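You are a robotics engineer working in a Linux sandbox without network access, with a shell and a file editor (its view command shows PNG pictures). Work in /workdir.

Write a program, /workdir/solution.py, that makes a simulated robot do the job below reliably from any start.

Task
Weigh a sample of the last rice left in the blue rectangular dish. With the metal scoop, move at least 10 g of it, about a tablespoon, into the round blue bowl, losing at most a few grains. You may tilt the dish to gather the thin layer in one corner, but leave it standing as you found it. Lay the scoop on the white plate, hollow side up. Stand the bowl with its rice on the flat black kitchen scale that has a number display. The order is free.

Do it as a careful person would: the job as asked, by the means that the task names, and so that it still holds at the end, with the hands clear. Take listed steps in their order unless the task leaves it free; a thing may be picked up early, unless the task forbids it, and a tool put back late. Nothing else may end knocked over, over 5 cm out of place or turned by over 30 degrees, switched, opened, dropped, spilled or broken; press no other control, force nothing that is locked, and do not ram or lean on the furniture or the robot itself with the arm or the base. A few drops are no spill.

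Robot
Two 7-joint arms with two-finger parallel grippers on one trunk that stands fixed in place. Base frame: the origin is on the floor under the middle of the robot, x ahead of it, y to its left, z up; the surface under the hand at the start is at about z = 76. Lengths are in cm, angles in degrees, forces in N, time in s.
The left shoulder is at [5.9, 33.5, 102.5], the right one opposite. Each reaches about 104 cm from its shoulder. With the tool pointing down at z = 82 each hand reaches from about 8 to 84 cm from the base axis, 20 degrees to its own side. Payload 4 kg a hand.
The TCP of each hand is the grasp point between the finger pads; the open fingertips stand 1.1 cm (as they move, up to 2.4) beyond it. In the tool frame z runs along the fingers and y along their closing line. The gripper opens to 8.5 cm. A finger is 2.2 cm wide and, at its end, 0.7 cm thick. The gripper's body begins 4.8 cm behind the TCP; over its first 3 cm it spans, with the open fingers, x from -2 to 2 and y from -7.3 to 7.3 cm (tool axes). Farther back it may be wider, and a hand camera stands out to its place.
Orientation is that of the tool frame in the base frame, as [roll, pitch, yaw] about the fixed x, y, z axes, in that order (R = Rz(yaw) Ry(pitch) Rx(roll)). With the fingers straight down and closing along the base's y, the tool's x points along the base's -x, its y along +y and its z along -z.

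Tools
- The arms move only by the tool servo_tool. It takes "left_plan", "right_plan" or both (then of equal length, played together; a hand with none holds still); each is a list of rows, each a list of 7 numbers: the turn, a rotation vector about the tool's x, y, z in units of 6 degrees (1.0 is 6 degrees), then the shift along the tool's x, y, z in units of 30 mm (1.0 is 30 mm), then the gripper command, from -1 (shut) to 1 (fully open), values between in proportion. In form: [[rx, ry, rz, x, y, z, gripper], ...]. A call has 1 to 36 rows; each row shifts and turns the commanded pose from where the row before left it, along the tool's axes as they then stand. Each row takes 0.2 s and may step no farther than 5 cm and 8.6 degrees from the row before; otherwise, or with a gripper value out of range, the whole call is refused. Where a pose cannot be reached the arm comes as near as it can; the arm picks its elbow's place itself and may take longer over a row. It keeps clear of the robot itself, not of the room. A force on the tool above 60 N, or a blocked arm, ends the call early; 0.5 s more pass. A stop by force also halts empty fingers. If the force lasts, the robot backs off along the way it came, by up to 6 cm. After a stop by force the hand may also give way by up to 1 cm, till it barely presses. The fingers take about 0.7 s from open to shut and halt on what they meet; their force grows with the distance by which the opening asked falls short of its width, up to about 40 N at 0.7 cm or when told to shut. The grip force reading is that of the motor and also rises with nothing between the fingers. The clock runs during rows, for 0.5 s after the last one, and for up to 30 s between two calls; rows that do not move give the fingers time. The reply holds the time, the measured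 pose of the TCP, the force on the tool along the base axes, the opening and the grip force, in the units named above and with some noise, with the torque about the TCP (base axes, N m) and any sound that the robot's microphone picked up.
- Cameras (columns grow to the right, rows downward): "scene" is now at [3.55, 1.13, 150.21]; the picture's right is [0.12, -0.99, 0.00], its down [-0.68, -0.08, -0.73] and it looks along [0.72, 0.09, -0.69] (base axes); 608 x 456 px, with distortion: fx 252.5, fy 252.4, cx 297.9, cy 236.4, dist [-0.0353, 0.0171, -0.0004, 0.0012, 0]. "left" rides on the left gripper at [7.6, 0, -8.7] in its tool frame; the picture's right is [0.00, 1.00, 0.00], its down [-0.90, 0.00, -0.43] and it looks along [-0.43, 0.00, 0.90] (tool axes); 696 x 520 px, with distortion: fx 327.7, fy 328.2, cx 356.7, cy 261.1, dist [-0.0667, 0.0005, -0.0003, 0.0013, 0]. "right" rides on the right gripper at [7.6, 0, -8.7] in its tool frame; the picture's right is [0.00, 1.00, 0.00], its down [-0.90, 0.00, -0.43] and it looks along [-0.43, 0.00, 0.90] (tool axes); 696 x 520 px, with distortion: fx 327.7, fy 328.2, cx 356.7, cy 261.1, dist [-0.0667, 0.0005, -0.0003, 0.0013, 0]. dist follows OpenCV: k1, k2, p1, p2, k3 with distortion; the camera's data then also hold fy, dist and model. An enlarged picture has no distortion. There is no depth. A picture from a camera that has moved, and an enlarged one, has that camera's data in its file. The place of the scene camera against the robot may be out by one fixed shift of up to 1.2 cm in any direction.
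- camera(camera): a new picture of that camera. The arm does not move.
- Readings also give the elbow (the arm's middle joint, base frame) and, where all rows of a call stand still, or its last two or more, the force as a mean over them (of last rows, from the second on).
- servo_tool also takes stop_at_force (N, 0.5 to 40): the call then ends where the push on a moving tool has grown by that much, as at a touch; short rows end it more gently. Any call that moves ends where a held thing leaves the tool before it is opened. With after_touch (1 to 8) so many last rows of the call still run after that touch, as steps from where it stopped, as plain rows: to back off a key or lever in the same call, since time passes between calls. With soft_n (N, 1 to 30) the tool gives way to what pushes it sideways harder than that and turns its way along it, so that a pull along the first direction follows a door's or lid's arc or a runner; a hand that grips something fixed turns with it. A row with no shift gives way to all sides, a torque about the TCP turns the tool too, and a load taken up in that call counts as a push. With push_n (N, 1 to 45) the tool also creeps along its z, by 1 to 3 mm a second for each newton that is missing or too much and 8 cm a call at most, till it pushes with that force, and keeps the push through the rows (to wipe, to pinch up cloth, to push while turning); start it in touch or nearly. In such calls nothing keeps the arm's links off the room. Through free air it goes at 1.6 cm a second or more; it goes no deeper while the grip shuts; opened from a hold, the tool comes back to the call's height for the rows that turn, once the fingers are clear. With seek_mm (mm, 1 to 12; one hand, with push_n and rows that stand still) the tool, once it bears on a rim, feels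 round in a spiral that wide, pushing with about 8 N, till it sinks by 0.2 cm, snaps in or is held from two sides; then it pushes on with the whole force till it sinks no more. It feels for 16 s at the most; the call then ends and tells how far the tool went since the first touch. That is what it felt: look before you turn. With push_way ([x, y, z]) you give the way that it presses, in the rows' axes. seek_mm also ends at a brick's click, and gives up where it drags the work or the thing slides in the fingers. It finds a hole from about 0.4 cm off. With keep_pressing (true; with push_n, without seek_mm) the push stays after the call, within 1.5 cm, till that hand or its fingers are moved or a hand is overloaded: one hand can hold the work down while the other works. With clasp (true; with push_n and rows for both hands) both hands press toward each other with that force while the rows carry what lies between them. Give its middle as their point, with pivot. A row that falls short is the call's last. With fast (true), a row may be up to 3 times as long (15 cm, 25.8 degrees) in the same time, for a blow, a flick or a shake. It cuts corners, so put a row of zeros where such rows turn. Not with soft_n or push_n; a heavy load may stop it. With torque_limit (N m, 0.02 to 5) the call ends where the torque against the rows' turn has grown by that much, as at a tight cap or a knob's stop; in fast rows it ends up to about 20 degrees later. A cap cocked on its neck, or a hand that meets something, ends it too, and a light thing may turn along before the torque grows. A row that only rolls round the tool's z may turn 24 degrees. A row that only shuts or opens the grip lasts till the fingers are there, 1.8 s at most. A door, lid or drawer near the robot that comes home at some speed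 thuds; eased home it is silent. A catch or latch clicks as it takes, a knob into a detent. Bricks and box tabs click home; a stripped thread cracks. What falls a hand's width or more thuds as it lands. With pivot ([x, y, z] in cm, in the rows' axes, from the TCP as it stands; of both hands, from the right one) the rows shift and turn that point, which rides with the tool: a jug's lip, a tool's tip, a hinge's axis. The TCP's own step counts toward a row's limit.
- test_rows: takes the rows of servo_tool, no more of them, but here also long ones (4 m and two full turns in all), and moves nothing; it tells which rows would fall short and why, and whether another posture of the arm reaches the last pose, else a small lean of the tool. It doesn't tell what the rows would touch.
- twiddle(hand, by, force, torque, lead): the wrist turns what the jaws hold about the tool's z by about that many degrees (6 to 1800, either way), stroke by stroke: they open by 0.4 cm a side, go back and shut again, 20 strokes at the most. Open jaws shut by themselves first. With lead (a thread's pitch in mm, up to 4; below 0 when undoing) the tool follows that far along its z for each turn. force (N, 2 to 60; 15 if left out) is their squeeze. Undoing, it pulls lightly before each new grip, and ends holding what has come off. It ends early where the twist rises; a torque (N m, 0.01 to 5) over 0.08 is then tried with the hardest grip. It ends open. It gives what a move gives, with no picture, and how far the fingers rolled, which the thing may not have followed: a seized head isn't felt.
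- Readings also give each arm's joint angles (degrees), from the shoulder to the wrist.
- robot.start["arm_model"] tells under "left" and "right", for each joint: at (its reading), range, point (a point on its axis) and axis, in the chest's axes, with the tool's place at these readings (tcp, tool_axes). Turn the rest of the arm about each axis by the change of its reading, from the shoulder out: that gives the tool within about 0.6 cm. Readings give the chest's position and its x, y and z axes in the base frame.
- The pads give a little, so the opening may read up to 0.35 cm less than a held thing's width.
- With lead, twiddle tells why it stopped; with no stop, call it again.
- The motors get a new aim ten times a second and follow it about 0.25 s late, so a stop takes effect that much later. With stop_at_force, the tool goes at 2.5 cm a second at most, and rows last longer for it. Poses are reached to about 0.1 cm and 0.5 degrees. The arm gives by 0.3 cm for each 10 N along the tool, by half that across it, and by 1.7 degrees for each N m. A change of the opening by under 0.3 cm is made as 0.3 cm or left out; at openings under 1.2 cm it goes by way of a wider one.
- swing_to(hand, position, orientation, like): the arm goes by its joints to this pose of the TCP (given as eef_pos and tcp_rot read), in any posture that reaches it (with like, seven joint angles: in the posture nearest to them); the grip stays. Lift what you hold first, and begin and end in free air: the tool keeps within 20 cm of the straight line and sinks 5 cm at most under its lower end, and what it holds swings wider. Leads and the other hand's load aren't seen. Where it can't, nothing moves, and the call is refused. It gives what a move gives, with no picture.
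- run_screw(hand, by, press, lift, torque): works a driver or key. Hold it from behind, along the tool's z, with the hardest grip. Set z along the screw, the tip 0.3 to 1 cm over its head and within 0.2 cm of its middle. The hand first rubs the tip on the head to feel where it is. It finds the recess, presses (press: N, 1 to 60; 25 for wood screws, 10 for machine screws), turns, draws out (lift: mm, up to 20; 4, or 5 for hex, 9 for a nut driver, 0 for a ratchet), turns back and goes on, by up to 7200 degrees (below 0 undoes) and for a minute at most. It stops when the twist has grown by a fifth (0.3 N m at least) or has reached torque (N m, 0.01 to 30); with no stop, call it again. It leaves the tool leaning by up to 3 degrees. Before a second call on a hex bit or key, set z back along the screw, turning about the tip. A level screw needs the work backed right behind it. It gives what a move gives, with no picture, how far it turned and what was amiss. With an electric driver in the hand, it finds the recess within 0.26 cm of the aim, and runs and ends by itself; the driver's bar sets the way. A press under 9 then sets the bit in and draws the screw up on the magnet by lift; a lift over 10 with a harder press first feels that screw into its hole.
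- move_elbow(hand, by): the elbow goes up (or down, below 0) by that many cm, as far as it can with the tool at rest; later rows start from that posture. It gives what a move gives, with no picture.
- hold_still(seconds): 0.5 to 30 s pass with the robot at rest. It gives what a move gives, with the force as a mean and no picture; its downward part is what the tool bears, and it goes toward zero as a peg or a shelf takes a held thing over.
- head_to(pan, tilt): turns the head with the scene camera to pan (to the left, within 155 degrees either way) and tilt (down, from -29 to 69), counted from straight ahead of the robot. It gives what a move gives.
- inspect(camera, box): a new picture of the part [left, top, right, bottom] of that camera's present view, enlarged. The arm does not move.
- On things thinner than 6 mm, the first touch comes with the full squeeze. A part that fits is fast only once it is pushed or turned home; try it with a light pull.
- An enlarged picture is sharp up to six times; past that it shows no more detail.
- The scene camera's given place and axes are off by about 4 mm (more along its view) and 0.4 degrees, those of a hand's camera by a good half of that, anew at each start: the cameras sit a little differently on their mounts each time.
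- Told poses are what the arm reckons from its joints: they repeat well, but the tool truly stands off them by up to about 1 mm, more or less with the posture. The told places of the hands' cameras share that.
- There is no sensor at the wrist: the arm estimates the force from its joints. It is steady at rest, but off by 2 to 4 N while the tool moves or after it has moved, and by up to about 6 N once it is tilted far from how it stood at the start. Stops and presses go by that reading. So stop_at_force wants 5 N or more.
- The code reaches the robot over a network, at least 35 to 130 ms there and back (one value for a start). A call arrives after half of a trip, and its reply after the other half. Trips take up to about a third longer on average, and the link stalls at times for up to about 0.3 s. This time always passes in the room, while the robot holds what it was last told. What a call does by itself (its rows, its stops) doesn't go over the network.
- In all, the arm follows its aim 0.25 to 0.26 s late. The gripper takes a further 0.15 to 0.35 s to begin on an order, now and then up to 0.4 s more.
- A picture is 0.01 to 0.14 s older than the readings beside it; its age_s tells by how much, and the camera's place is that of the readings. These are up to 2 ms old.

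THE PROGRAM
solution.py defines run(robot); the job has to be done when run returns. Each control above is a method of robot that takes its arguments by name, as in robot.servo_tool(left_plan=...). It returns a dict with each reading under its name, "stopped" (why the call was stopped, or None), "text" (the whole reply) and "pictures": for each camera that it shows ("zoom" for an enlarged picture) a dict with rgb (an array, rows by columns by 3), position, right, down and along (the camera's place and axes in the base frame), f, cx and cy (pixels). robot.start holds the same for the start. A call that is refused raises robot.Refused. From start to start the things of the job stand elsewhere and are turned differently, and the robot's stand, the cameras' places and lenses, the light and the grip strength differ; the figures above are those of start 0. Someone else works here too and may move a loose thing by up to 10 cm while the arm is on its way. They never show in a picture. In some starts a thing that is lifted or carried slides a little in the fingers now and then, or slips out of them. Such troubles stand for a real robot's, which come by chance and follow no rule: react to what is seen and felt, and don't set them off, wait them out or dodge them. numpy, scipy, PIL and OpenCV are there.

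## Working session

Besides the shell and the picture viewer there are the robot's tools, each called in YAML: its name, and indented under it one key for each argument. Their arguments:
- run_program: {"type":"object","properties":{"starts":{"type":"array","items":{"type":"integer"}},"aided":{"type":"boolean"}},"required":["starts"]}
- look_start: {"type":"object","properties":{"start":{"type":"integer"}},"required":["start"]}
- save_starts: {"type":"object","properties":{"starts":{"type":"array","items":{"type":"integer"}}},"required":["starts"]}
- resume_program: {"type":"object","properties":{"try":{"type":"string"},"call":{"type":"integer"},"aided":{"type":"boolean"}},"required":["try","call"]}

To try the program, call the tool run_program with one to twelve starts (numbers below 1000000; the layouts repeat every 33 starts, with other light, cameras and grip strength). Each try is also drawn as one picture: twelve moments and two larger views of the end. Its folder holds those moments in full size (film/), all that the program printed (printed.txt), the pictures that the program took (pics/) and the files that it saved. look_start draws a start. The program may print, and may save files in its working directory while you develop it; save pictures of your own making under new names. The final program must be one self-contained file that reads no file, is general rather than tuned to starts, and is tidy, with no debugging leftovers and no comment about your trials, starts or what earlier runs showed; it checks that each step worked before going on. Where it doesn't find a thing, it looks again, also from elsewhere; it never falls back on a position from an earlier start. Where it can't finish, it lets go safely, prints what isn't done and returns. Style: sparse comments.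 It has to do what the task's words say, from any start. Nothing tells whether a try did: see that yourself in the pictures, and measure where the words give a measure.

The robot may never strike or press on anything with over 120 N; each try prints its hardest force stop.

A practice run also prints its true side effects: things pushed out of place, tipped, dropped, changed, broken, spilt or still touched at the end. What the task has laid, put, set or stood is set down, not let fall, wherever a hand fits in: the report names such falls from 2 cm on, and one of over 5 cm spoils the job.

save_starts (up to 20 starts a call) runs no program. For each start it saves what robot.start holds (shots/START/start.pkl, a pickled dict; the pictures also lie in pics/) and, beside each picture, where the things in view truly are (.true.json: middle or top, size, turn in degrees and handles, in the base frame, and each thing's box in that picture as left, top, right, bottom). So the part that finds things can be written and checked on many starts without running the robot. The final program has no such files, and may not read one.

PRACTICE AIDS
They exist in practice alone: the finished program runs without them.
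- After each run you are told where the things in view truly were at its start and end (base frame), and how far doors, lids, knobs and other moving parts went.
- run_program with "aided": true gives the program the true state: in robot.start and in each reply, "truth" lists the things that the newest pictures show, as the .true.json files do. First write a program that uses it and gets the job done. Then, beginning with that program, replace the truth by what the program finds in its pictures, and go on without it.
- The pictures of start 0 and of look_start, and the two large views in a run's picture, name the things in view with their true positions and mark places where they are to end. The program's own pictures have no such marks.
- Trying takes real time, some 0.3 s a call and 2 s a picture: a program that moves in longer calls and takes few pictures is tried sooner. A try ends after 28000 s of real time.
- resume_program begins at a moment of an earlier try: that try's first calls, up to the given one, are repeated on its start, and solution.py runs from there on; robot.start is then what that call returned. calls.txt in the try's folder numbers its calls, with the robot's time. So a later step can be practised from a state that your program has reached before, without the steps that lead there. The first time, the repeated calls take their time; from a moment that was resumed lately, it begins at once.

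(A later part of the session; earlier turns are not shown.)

View /workdir/v/a.png

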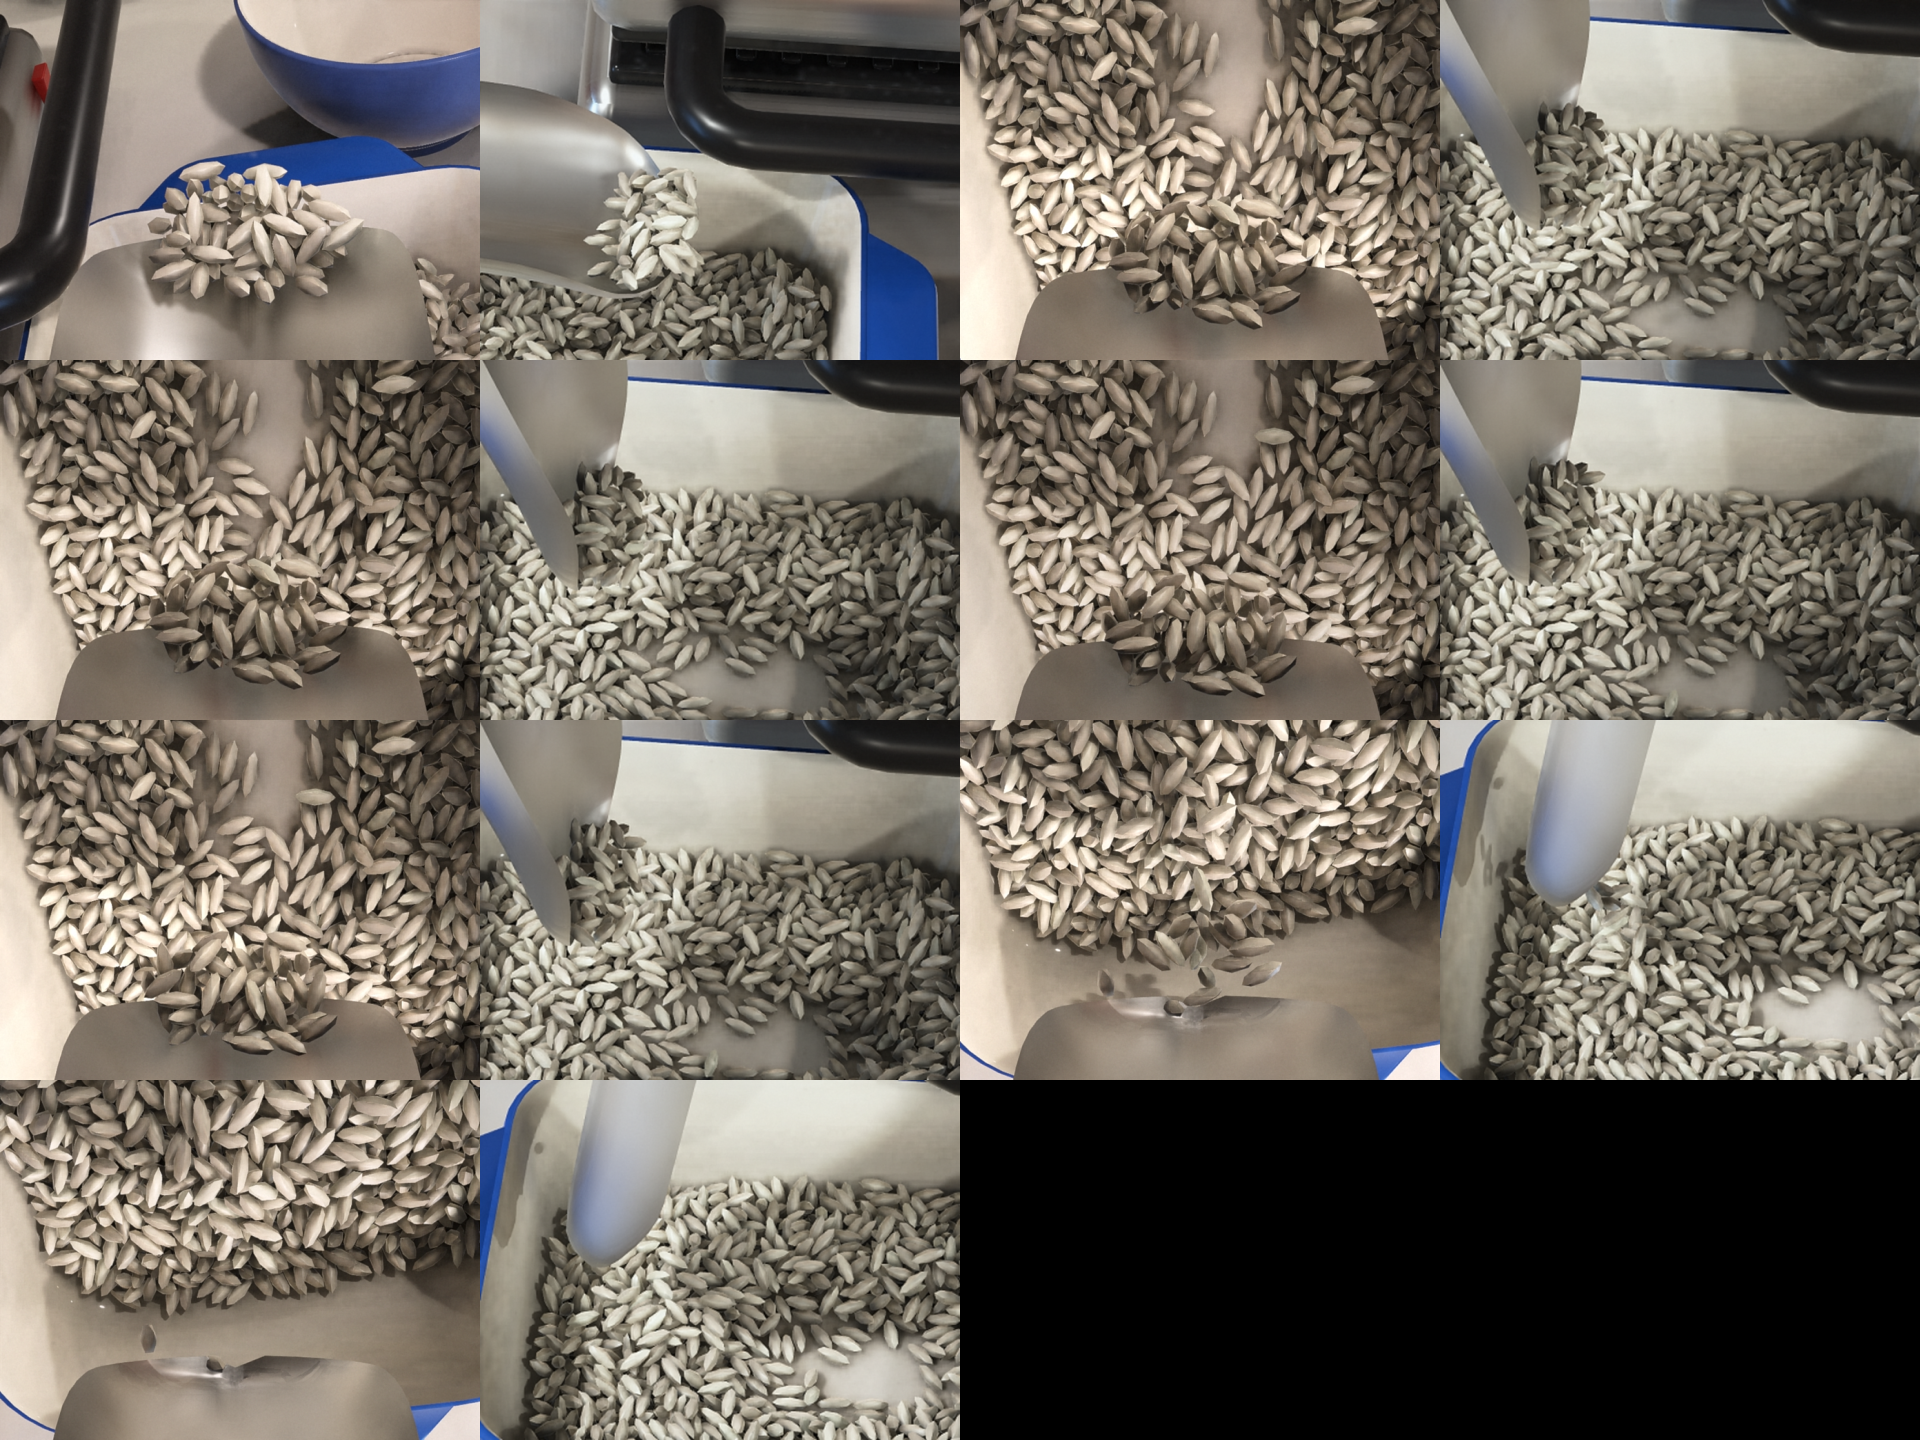

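```bash
cd /workdir && ls -la && cat lib0.py && cat exp1.py && cat body.py
```

```text
total 80
drwxr-xr-x  7 agent agent 4096 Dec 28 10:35 .
drwxr-xr-x 22 root  root  4096 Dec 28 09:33 ..
-rw-r--r--  1 agent agent 1218 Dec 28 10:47 body.py
-rw-r--r--  1 agent agent 2831 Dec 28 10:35 exp1.py
-rw-r--r--  1 agent agent 4360 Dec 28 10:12 fitscoop.py
-rw-r--r--  1 agent agent 2818 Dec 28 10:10 geo.py
-rw-r--r--  1 agent agent 2348 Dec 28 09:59 kin.py
-rw-r--r--  1 agent agent 3014 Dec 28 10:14 lib0.py
-rw-r--r--  1 agent agent  580 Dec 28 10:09 mont.py
drwxr-xr-x  2 agent agent 4096 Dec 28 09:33 pics
drwxr-xr-x  9 agent agent 4096 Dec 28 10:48 runs
-rw-r--r--  1 agent agent  392 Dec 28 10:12 scoop_s.npy
-rw-r--r--  1 agent agent  299 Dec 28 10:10 scoopm.py
drwxr-xr-x 42 agent agent 4096 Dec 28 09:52 shots
-rw-r--r--  1 agent agent 4232 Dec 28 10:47 solution.py
drwxr-xr-x  3 agent agent 4096 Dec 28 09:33 start0
-rw-r--r--  1 agent agent  518 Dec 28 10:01 t1.py
drwxr-xr-x  2 agent agent 4096 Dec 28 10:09 v
import numpy as np, pickle, time
from scipy.spatial.transform import Rotation as Rot
def pose(r, hand):
    T=np.eye(4); T[:3,:3]=Rot.from_euler('xyz',r[hand+'_tcp_rot'],degrees=True).as_matrix(); T[:3,3]=r[hand+'_eef_pos']; return T
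def mk(R,p):
    T=np.eye(4); T[:3,:3]=R; T[:3,3]=p; return T
def rot(ax,deg): 
    v=np.eye(3)['xyz'.index(ax)] if isinstance(ax,str) else np.asarray(ax,float)/np.linalg.norm(ax)
    return Rot.from_rotvec(v*np.radians(deg)).as_matrix()
DOWN=np.diag([-1.,1,-1])
def between(A,B,cm=4.0,deg=8.0):
    rv=Rot.from_matrix(A[:3,:3].T@B[:3,:3]).as_rotvec()
    n=max(1,int(np.ceil(max(np.linalg.norm(B[:3,3]-A[:3,3])/cm,np.degrees(np.linalg.norm(rv))/deg))))
    return [mk(A[:3,:3]@Rot.from_rotvec(rv*k/n).as_matrix(),A[:3,3]+(B[:3,3]-A[:3,3])*k/n) for k in range(1,n+1)]
def rows(A,path,g):
    out=[]
    for B in path:
        D=np.linalg.inv(A)@B
        out.append([float(x) for x in (*(np.degrees(Rot.from_matrix(D[:3,:3]).as_rotvec())/6),*(D[:3,3]/3),g)]); A=B
    return out
class Bot:
    def __init__(s,robot):
        s.robot=robot; s.r=robot.start; s.g={'left':1.,'right':1.}; s.n=0; s.log=[]
    def pose(s,h): return pose(s.r,h)
    def go(s,h,*targets,cm=4.0,deg=8.0,g=None,**kw):
        if g is not None: s.g[h]=g
        A=s.pose(h); path=[]; C=A
        for B in targets: path+=between(C,B,cm,deg); C=B
        R=rows(A,path,s.g[h])
        while R:
            t=time.time()
            s.r=s.robot.servo_tool(**{h+'_plan':R[:36]},**kw); R=R[36:]
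            E=np.linalg.inv(C)@s.pose(h)
            print('go',h,np.round(s.pose(h)[:3,3],2),'err',np.round(E[:3,3],2),round(np.degrees(Rot.from_matrix(E[:3,:3]).magnitude()),1),'F',s.r[h+'_ft_force'],'open',s.r[h+'_opening'],s.r['stopped'],list(s.r.get('pictures',{})),'t',s.r['clock'],'real %.1f'%(time.time()-t),s.r[h+'_joint angles'])
            if s.r['stopped'] or 'short' in s.r['text']: print(s.r['text']); break
        return s.r
    def grip(s,h,g):
        s.g[h]=g; s.r=s.robot.servo_tool(**{h+'_plan':[[0,0,0,0,0,0,g]]}); print('grip',h,s.r[h+'_opening'],s.r[h+'_gripper_force'],s.r['stopped']); return s.r
    def save(s,r,name):
        pickle.dump({k:v for k,v in r.items()},open(f'{name}.pkl','wb'))
    def cam(s,c,name,box=None):
        r=s.robot.camera(camera=c) if box is None else s.robot.inspect(camera=c,box=box)
        s.save(r,name); return r
CAMP=np.array([7.6,0,-8.7]); CAMA=np.array([-0.43,0,0.9]);CAMA/=np.linalg.norm(CAMA)
def aim(R,target,dist):
    return mk(R,np.array(target)-R@(CAMP+CAMA*dist))
def truth(r):
    t=r['truth']; t=t['things'] if isinstance(t,dict) else t
    return {x['name']:x for x in t}
def G(yaw,tilt): return rot('z',yaw)@DOWN@rot('y',tilt)
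def zoom_at(b,c,pic,P,half,name):
    d=np.array(P)-pic['position']; z=d@pic['along']; u=pic['cx']+pic['f']*(d@pic['right'])/z; v=pic['cy']+pic['f']*(d@pic['down'])/z
    w=half*pic['f']/z; H,W=pic['rgb'].shape[:2]
    return b.cam(c,name,[int(max(0,u-w)),int(max(0,v-.75*w)),int(min(W,u+w)),int(min(H,v+.75*w))])
LIP=np.array([13.4,0,0])
def S(lip,az,pitch,roll=0):
    R=rot('z',az)@rot('y',pitch)@rot('x',roll); return mk(R,np.array(lip,float)-R@LIP)
def tr(b,name):
    t=truth(b.r).get(name); 
    if t: print('   ',name,t['centre'],t['yaw'],t['tilt'],t.get('handles'))
def bowl_to_scale(b,bo,pan):
    R=rot('y',-17)@G(-90,0); g=np.array([-7.1,0,5.7])
    p=np.r_[bo[:2],76]+g
    b.go('right',mk(R,p-R[:,2]*5),g=-0.1); b.cam('right','b_pre')
    b.go('right',mk(R,p),cm=2.5); b.grip('right',-1)
    b.go('right',mk(R,p+[0,0,3]),cm=1.5); b.cam('right','b_up'); tr(b,'cereal bowl')
    q=np.array(pan)+g
    b.go('right',mk(R,q+[0,0,1.2]),mk(R,q+[0,0,0.6]),mk(R,q-[0,0,0.1]),cm=3); tr(b,'cereal bowl')
    b.grip('right',-0.1); b.go('right',mk(R,q-R[:,2]*6),mk(G(-40,0),q+[-14,0,12])); b.cam('right','b_end')
    zoom_at(b,'scene',b.robot.start['pictures']['scene'],pan,16,'s_scale')
def run(robot):
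    b=Bot(robot); T=truth(robot.start)
    sc=np.array(T['flour scoop']['centre']); di=np.array(T['oven dish']['centre']); bo=np.array(T['cereal bowl']['centre'])
    pan=np.array([66.6,di[1]-48,77.8]); SP=robot.start['pictures']['scene']
    var={2:0,12:1,7:2}[round(di[1])]
    gam=52; R=G(180,gam); gp=np.array([57.75-2.4,sc[1]-0.05,78.12]); tcp=gp-R[:,2]*0.8
    TS=mk(rot('x',-10),[57.75,sc[1]-0.45,76.03]); TG=mk(R,tcp); H=np.linalg.inv(TS)@TG
    b.go('left',mk(G(90,0),[55,sc[1],100]),mk(G(170,10),[57,sc[1],96]),mk(R,tcp+[1,0,6]),mk(R,tcp+[0,0,2.5]),TG,g=0.1,deg=8.5)
    b.grip('left',-1); b.cam('left','shut'); H=np.linalg.inv(TS)@b.pose('left')
    b.go('left',mk(R,tcp+[1,0,4]),mk(R,tcp+[3,0,10]),cm=3); b.cam('left','lifted'); tr(b,'flour scoop')
    def P(s,h,th,x=0,az=-90): return S([di[0]+x,di[1]-s,76+h],az,th)@H
    b.go('left',P(-3,9,35)); b.cam('left','above'); tr(b,'flour scoop')
    h0=[0.5,0.8,0.6][var]; end=[8.4,8.6,8.0][var]
    b.go('left',P(-3,3,42),cm=3); b.go('left',P(-2.5,h0,42),cm=0.7); b.cam('left','in'); tr(b,'flour scoop')
    b.go('left',P(0,h0,34),P(3,h0,28),P(6,h0,22),P(end,h0,18),cm=0.7,deg=3); b.cam('left','pushed'); tr(b,'flour scoop'); tr(b,'oven dish')
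    zoom_at(b,'scene',SP,di,16,'s_pushed')
    b.go('left',P(end+.4,2,13),P(end+.7,4,6),P(end+.9,6.5,-3),P(end,10,-12),cm=0.7,deg=3); b.cam('left','raised'); tr(b,'flour scoop'); tr(b,'oven dish')
    zoom_at(b,'scene',SP,di+[0,0,4],16,'s_raised')
    if var>0:
        az=-50; d=rot('z',az)[:,0]; c=np.r_[bo[:2],76]
        b.go('right',mk(G(-60,0),[45,-40,100]))
        b.go('left',S(c+[0,0,11],az,-10)@H,cm=2,deg=4); b.cam('left','over'); tr(b,'flour scoop')
        b.go('left',S(c+[0,0,8]-d,az,10)@H,S(c+[0,0,5.5]-d,az,28)@H,S(c+[0,0,4.5]-d,az,42)@H,cm=2,deg=3); b.cam('left','poured'); tr(b,'flour scoop')
        b.go('left',S(c+[0,0,11]-3*d,az,30)@H,P(0,14,10)); zoom_at(b,'scene',SP,bo,12,'s_bowl')
    bowl_to_scale(b,bo,pan)
LIP=np.array([13.4,0,0])
def S(lip,az,pitch,roll=0):
    R=rot('z',az)@rot('y',pitch)@rot('x',roll); return mk(R,np.array(lip,float)-R@LIP)
def shake(b,v,n,h='left'):
    A=b.pose(h); path=[]
    for k in range(n): path+=[mk(A[:3,:3],A[:3,3]+v),A]
    b.r=b.robot.servo_tool(**{h+'_plan':rows(A,path,b.g[h])},fast=True); print('shake',b.r['clock'],b.r['stopped'])
def run(robot):
    b=Bot(robot); b.g['left']=-1; di=np.array([59,2,79.]); SP=robot.camera(camera='scene')['pictures']['scene']
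    gam=52; R=G(180,gam); gp=np.array([57.75-2.4,22-0.05,78.12]); tcp=gp-R[:,2]*0.8
    TS=mk(rot('x',-10),[57.75,22-0.45,76.03]); TG=mk(R,tcp); H=np.linalg.inv(TS)@TG
    def P(s,h,th,x=0,az=-90,roll=0): return S([di[0]+x,di[1]-s,76+h],az,th,roll)@H
    def look(n,s,h):
        b.cam('left',n,[270,60,450,195]); zoom_at(b,'scene',SP,[59,2-s,76+h],8,'z'+n)
    b.go('left',P(4,13,-5),cm=1.5); look('a',4,13)
    b.go('left',P(0,10,20),P(0,7,55),cm=2,deg=8); look('b',0,7)
    shake(b,np.array([0,0,1.5]),2); look('c',0,7)
    shake(b,np.array([0,0,4.]),2); look('d',0,7)
    shake(b,np.array([0,3.,0]),2); look('e',0,7)
    b.go('left',P(-3,5,85),cm=2,deg=8); look('f',-3,5)
    shake(b,np.array([0,0,4.]),2); look('g',-3,5)
```

```bash
cd /workdir && cat kin.py && cat geo.py && cat fitscoop.py && cat mont.py && ls runs runs/007_start7 shots/0 shots/0/pics
```

```text
import numpy as np, pickle
from lib0 import *
class Kin:
    def __init__(s,start,h):
        m=start['arm_model'][h]; c=np.array(start['chest position'])
        s.at=np.array(m['at']); s.rng=np.array(m['range']); s.pt=np.array(m['point'])+c; s.ax=np.array(m['axis']); s.ax/=np.linalg.norm(s.ax,axis=1)[:,None]
        s.T0=mk(Rot.from_matrix(np.array(m['tool_axes']).T).as_matrix(),np.array(m['tcp'])+c)
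    def fk(s,q,jac=False):
        T=np.eye(4); P=[];A=[]
        Rs=Rot.from_rotvec(s.ax*np.radians(q-s.at)[:,None]).as_matrix()
        for i in range(7):
            P.append(T[:3,:3]@s.pt[i]+T[:3,3]); A.append(T[:3,:3]@s.ax[i])
            T=T@mk(Rs[i],s.pt[i]-Rs[i]@s.pt[i])
        T=T@s.T0
        if jac:
            P=np.array(P);A=np.array(A)
            return T,np.vstack([np.cross(A,T[:3,3]-P).T,A.T*20]),P
        return T
    def ik(s,G,q,it=60):
        q=np.array(q,float); mid=s.rng.mean(1); half=(s.rng[:,1]-s.rng[:,0])/2
        for k in range(it):
            T,J,P=s.fk(q,True)
            e=np.r_[G[:3,3]-T[:3,3],20*Rot.from_matrix(G[:3,:3]@T[:3,:3].T).as_rotvec()]
            u=(q-mid)/half; w=1/(1+200*np.abs(u)**16)
            Jw=J*w; Ji=(w[:,None]*J.T)@np.linalg.inv(Jw@J.T+0.3*np.eye(6))
            d=Ji@e+(np.eye(7)-Ji@J)@(-0.15*u**9)*(k<it-10)
            d*=min(1,0.25/(np.abs(d).max()+1e-9))
            q=np.clip(q+np.degrees(d),s.rng[:,0],s.rng[:,1])
            if np.linalg.norm(e)<0.02 and np.abs(d).max()<2e-3: break
        return q,np.linalg.norm(e)
    def follow(s,q,*Ts):
        A=s.fk(q); worst=0
        for B in Ts:
            for C in between(A,B):
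                q,e=s.ik(C,q,25); worst=max(worst,e)
            A=B
        return q,worst
S0=pickle.load(open('/workdir/shots/0/start.pkl','rb'))
KL,KR=Kin(S0,'left'),Kin(S0,'right')
if __name__=='__main__':
    np.set_printoptions(precision=1,suppress=True)
    print(KR.fk(np.array([-57.0, 24.7, -70.1, 85.6, 23.0, 85.6, 167.0])))
    print(KL.follow(KL.at,aim(rot('y',25.5)@DOWN,[60,27,78],26)))
    print(KL.follow(KL.at,aim(rot('z',-90)@rot('y',-35)@DOWN,[60,27,78],30)))
    print(KL.follow(KL.at,aim(rot('z',90)@rot('y',-35)@DOWN,[60,27,78],30)))
    print(KL.follow(KL.at,mk(rot('z',90)@DOWN,[50,27,100])))
    print(KR.follow(KR.at,mk(rot('z',90)@DOWN,[50,-27,100])))
    print(KL.follow(KL.at,mk(rot('z',-90)@DOWN,[50,27,100])))
import numpy as np, pickle, cv2, json
from lib0 import *
def load(p):
    r=pickle.load(open(p,'rb')); return list(r['pictures'].values())[0]
def proj(pic,P):
    d=np.asarray(P,float)-pic['position']; z=d@pic['along']; x=d@pic['right']/z; y=d@pic['down']/z
    if 'dist' in pic:
        k1,k2,p1,p2,k3=pic['dist']; r2=x*x+y*y; s=1+k1*r2+k2*r2*r2+k3*r2**3
        x,y=x*s+2*p1*x*y+p2*(r2+2*x*x),y*s+p1*(r2+2*y*y)+2*p2*x*y
    return np.stack([pic['cx']+pic['f']*x,pic['cy']+pic.get('fy',pic['f'])*y],-1)
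def ray(pic,uv):
    uv=np.asarray(uv,float).reshape(-1,2); K=np.array([[pic['f'],0,pic['cx']],[0,pic.get('fy',pic['f']),pic['cy']],[0,0,1]])
    n=cv2.undistortPoints(uv[:,None],K,np.array(pic.get('dist',np.zeros(5)),float))[:,0]
    return n[:,:1]*pic['right']+n[:,1:]*pic['down']+pic['along']
def hit(pic,uv,z):
    d=ray(pic,uv); return pic['position']+d*((z-pic['position'][2])/d[:,2:])
def draw(pic,curves,scale=1,col=(255,0,0),box=None):
    im=cv2.resize(pic['rgb'],None,fx=scale,fy=scale,interpolation=cv2.INTER_CUBIC)
    for c in curves:
        uv=(proj(pic,c)+.5)*scale-.5
        cv2.polylines(im,[np.round(uv*16).astype(np.int32)],False,col,1,cv2.LINE_AA,4)
    if box: im=im[int(box[1]*scale):int(box[3]*scale),int(box[0]*scale):int(box[2]*scale)]
    return im
def save(p,im): cv2.imwrite(p,im[...,::-1])
def tile(ims,cols):
    h=max(i.shape[0] for i in ims); w=max(i.shape[1] for i in ims)
    M=np.zeros((h*((len(ims)+cols-1)//cols),w*cols,3),np.uint8)
    for k,i in enumerate(ims): M[h*(k//cols):h*(k//cols)+i.shape[0],w*(k%cols):w*(k%cols)+i.shape[1]]=i if i.ndim==3 else i[...,None]
    return M
def tf(T,P): return np.asarray(P,float)@T[:3,:3].T+T[:3,3]
def gridcrop(pic,box,s,step=20):
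    im=cv2.resize(pic['rgb'][box[1]:box[3],box[0]:box[2]],None,fx=s,fy=s,interpolation=cv2.INTER_CUBIC)
    for u in range(-(-box[0]//step)*step,box[2],step):
        for v in range(-(-box[1]//step)*step,box[3],step):
            p=(int((u-box[0]+.5)*s),int((v-box[1]+.5)*s)); cv2.circle(im,p,1,(255,0,0),-1)
            if v-box[1]<step: cv2.putText(im,str(u),p,0,0.35,(255,0,0))
            elif u-box[0]<step: cv2.putText(im,str(v),p,0,0.35,(255,0,0))
    return im
def ortho(pic,z,x0,x1,y0,y1,s,grid=0):
    X,Y=np.meshgrid(np.arange(x1,x0,-1/s),np.arange(y1,y0,-1/s),indexing='ij')
    uv=proj(pic,np.stack([X,Y,np.full_like(X,z)],-1)).astype(np.float32)
    im=cv2.remap(pic['rgb'],uv[...,0],uv[...,1],cv2.INTER_CUBIC)
    if grid:
        for x in np.arange(np.ceil(x0),x1,grid):
            for y in np.arange(np.ceil(y0),y1,grid):
                p=(int((y1-y)*s),int((x1-x)*s)); cv2.circle(im,p,1,(255,0,0),-1)
                if y==np.ceil(y0): cv2.putText(im,'%d'%x,(p[0]-18,p[1]),0,0.35,(255,0,0))
                if x==np.ceil(x0): cv2.putText(im,'%d'%y,p,0,0.35,(255,0,0))
    return im
from geo import *
from scipy.optimize import least_squares
from scipy.interpolate import CubicSpline
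np.set_printoptions(precision=2,suppress=True,linewidth=150)
XS=np.array([12.9,12.2,11,9.5,8,6,3,0]); YS=np.array([0,.8,1.5])
HX=np.array([0,-1,-2.5,-4,-5.5,-7,-8,-8.7])
def side_of(s):
    return np.r_[np.c_[s[0:3],YS,s[3:6]],np.c_[XS,s[6:14],s[14:22]]]
def model(s,eye):
    side=side_of(s); z0,sl,HL=s[22:25]; hr=s[25:33]
    rim=np.r_[(side*[1,-1,1])[::-1],side[1:]]; rim=CubicSpline(np.arange(21),rim,bc_type='natural')(np.linspace(0,20,81))
    top=np.linspace(rim[0],rim[-1],12)+[0.1,0,0]
    hx=np.linspace(-0.8,-8.0,15); r=np.interp(-hx,-HX,hr); C=np.c_[hx,0*hx,z0-sl*hx]; ax=np.array([1,0,-sl]);ax/=np.linalg.norm(ax)
    n=np.cross(ax,C-eye); n/=np.linalg.norm(n,axis=1)[:,None]
    E=np.array([-HL+hr[-1],0,z0+sl*(HL-hr[-1])]); v=E-eye; v/=np.linalg.norm(v); u=np.cross(v,n[-1]); u*=-np.sign(u@ax)
    t=np.radians(np.linspace(-60,60,7))[:,None]
    return [rim,top,C+n*r[:,None],C-n*r[:,None],E+hr[-1]*(np.cos(t)*u+np.sin(t)*n[-1])]
def T6(p): return mk(Rot.from_euler('xyz',p[3:6],degrees=True).as_matrix(),p[:3])
def pts(pic,T,s):
    eye=tf(np.linalg.inv(T),pic['position']); U=[];N=[]
    for c in model(s,eye):
        uv=proj(pic,tf(T,c)); t=np.gradient(uv,axis=0); t/=np.linalg.norm(t,axis=1)[:,None]+1e-9
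        U.append(uv);N.append(np.c_[-t[:,1],t[:,0]])
    return np.vstack(U),np.vstack(N)
def search(im,U,N,w):
    o=np.arange(-w-1,w+1.01,.5); P=U[:,None]+N[:,None]*o[None,:,None]
    v=cv2.remap(im,P[...,0].astype('f'),P[...,1].astype('f'),cv2.INTER_LINEAR)
    g=np.linalg.norm(v[:,4:]-v[:,:-4],axis=-1)*np.exp(-.5*(o[2:-2]/w)**2); k=g.argmax(1)
    return U+N*o[2:-2][k][:,None],np.clip(g.max(1)/25,0,1)
if __name__=='__main__':
    R4='runs/004_start6/'
    files=['runs/003_start6/sc_topz.pkl',R4+'di_top.pkl',R4+'pre.pkl','runs/003_start6/sc_side.pkl',R4+'at.pkl','runs/003_start6/sc_back.pkl',R4+'s_scoop_a.pkl',R4+'s_scoop_b.pkl',R4+'s_scoop_c.pkl',R4+'held.pkl',R4+'r_scoop.pkl']
    pics=[load(f) for f in files]; ims=[cv2.GaussianBlur(p['rgb'].astype('f'),(0,0),.7) for p in pics]
    TC=[T6(np.array(v)) for v in [[52.07,17.94,99.98,-179.8,-40,-90.1],[54.95,18.06,99.98,-132.3,-29.9,-118.5],[45.01,18.04,100.04,130.7,-28.3,-61.1],[52.07,17.94,99.98,-179.8,-40,-90.1],[55.92,18.08,100.05,179.5,-40.1,-89.3]]]
    s0=np.r_[13.6,13.6,13.4,0.05,.15,.35, 2.1,2.6,3.05,3.4,3.55,3.6,3.6,3.58, .65,1.05,1.7,2.4,2.9,3.2,3.3,3.33, 1.85,.11,9.0,.85,.78,.8,.97,1.1,1.12,1.06,1.0]
    p0=np.r_[57.85,26.55,76.03,-10,0,0]
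    TG=T6(np.array([52.98,26.88,79.05,179.7,-39.9,-.1])); H0=np.linalg.inv(TG)@T6(p0)
    x0=np.r_[s0,p0,np.zeros(18),np.zeros(6),[4,5,4,4,4]]; sig=np.r_[[.5]*22,.3,.05,.5,[.2]*8,.5,.5,.02,3,.5,2,[.15]*12,.8,.8,.8,.3,.3,.3,[.2]*3,3,1,2,[2]*5]
    which=[0,1,0,0,0,0,2,2,2,0,1]
    def cam(i,x):
        p=dict(pics[i]); c=x[39+6*which[i]:][:6]; B=np.c_[p['right'],p['down'],p['along']]
        p['position']=p['position']+B@c[:3]; B=B@Rot.from_rotvec(np.radians(c[3:])).as_matrix(); p['right'],p['down'],p['along']=B.T; return p
    def TT(i,x):
        if i<6: return T6(x[33:39])
        k=[0,1,2,0,4][i-6]
        return TC[i-6]@mk(rot('y',-x[63+k]),np.zeros(3))@np.linalg.inv(TG)@T6(x[33:39])@T6(x[57:63])
    x=x0.copy()
    for w in [14,10,8,6,5,4,3,3,2,2]:
        obs=[]
        for i in range(len(pics)):
            U,N=pts(cam(i,x),TT(i,x),x[:33]); Q,W=search(ims[i],U,N,w if i>=6 else min(w,4)); obs.append((Q,N,W))
        def res(x):
            S=side_of(x[:33]); S0=side_of(s0)
            return np.concatenate([((pts(cam(i,x),TT(i,x),x[:33])[0]-Q)*N).sum(1)*W for i,(Q,N,W) in enumerate(obs)]+[(x-x0)/sig,np.diff(S-S0,2,axis=0).ravel()/.03])
        r=least_squares(res,x,loss='soft_l1',f_scale=.7,max_nfev=8); x=r.x; print(w,r.cost)
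    print(side_of(x),x[22:25],x[25:33],x[33:39],x[39:57].reshape(3,6),x[57:],sep='\n'); np.save('scoop_s.npy',x[:33])
    out=[]
    for i in range(len(pics)):
        p=cam(i,x);T=TT(i,x); C=[tf(T,c) for c in model(x[:33],tf(np.linalg.inv(T),p['position']))]; uv=proj(p,np.vstack(C)); b=[*np.maximum(uv.min(0)-15,0),*(uv.max(0)+15)]
        im=draw(p,C,3,box=b); im=im if im.shape[0]<im.shape[1] else np.rot90(im); s=min(620/im.shape[1],330/im.shape[0]); out.append(cv2.resize(im,None,fx=s,fy=s,interpolation=cv2.INTER_AREA))
    save('v/a.png',tile(out,3))
import sys,glob
from PIL import Image, ImageDraw
def mont(files,out,cols=3,w=600):
    ims=[Image.open(f).convert('RGB') for f in files]
    h=int(w*0.75); M=Image.new('RGB',(w*cols,h*((len(ims)+cols-1)//cols)))
    for i,(im,f) in enumerate(zip(ims,files)):
        s=min(w/im.width,h/im.height); im=im.resize((int(im.width*s),int(im.height*s)),Image.LANCZOS)
        ImageDraw.Draw(im).text((4,4),f.split('/')[-1],fill=(255,0,0)); M.paste(im,(w*(i%cols),h*(i//cols)))
    M.save(out)
if __name__=='__main__':
    mont(sys.argv[4:],sys.argv[1],int(sys.argv[2]),int(sys.argv[3]))
runs:
003_start6
004_start6
005_start11
005_start7
005_start8
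006_start7
007_start7

runs/007_start7:
a.pkl
b.pkl
c.pkl
calls.txt
d.pkl
e.pkl
f.pkl
film
film.png
g.pkl
pics
printed.txt
solution.py
za.pkl
zb.pkl
zc.pkl
zd.pkl
ze.pkl
zf.pkl
zg.pkl

shots/0:
pics
start.pkl

shots/0/pics:
000_left.json
000_left.png
000_left.true.json
000_right.json
000_right.png
000_right.true.json
000_scene.json
000_scene.png
000_scene.true.json
```

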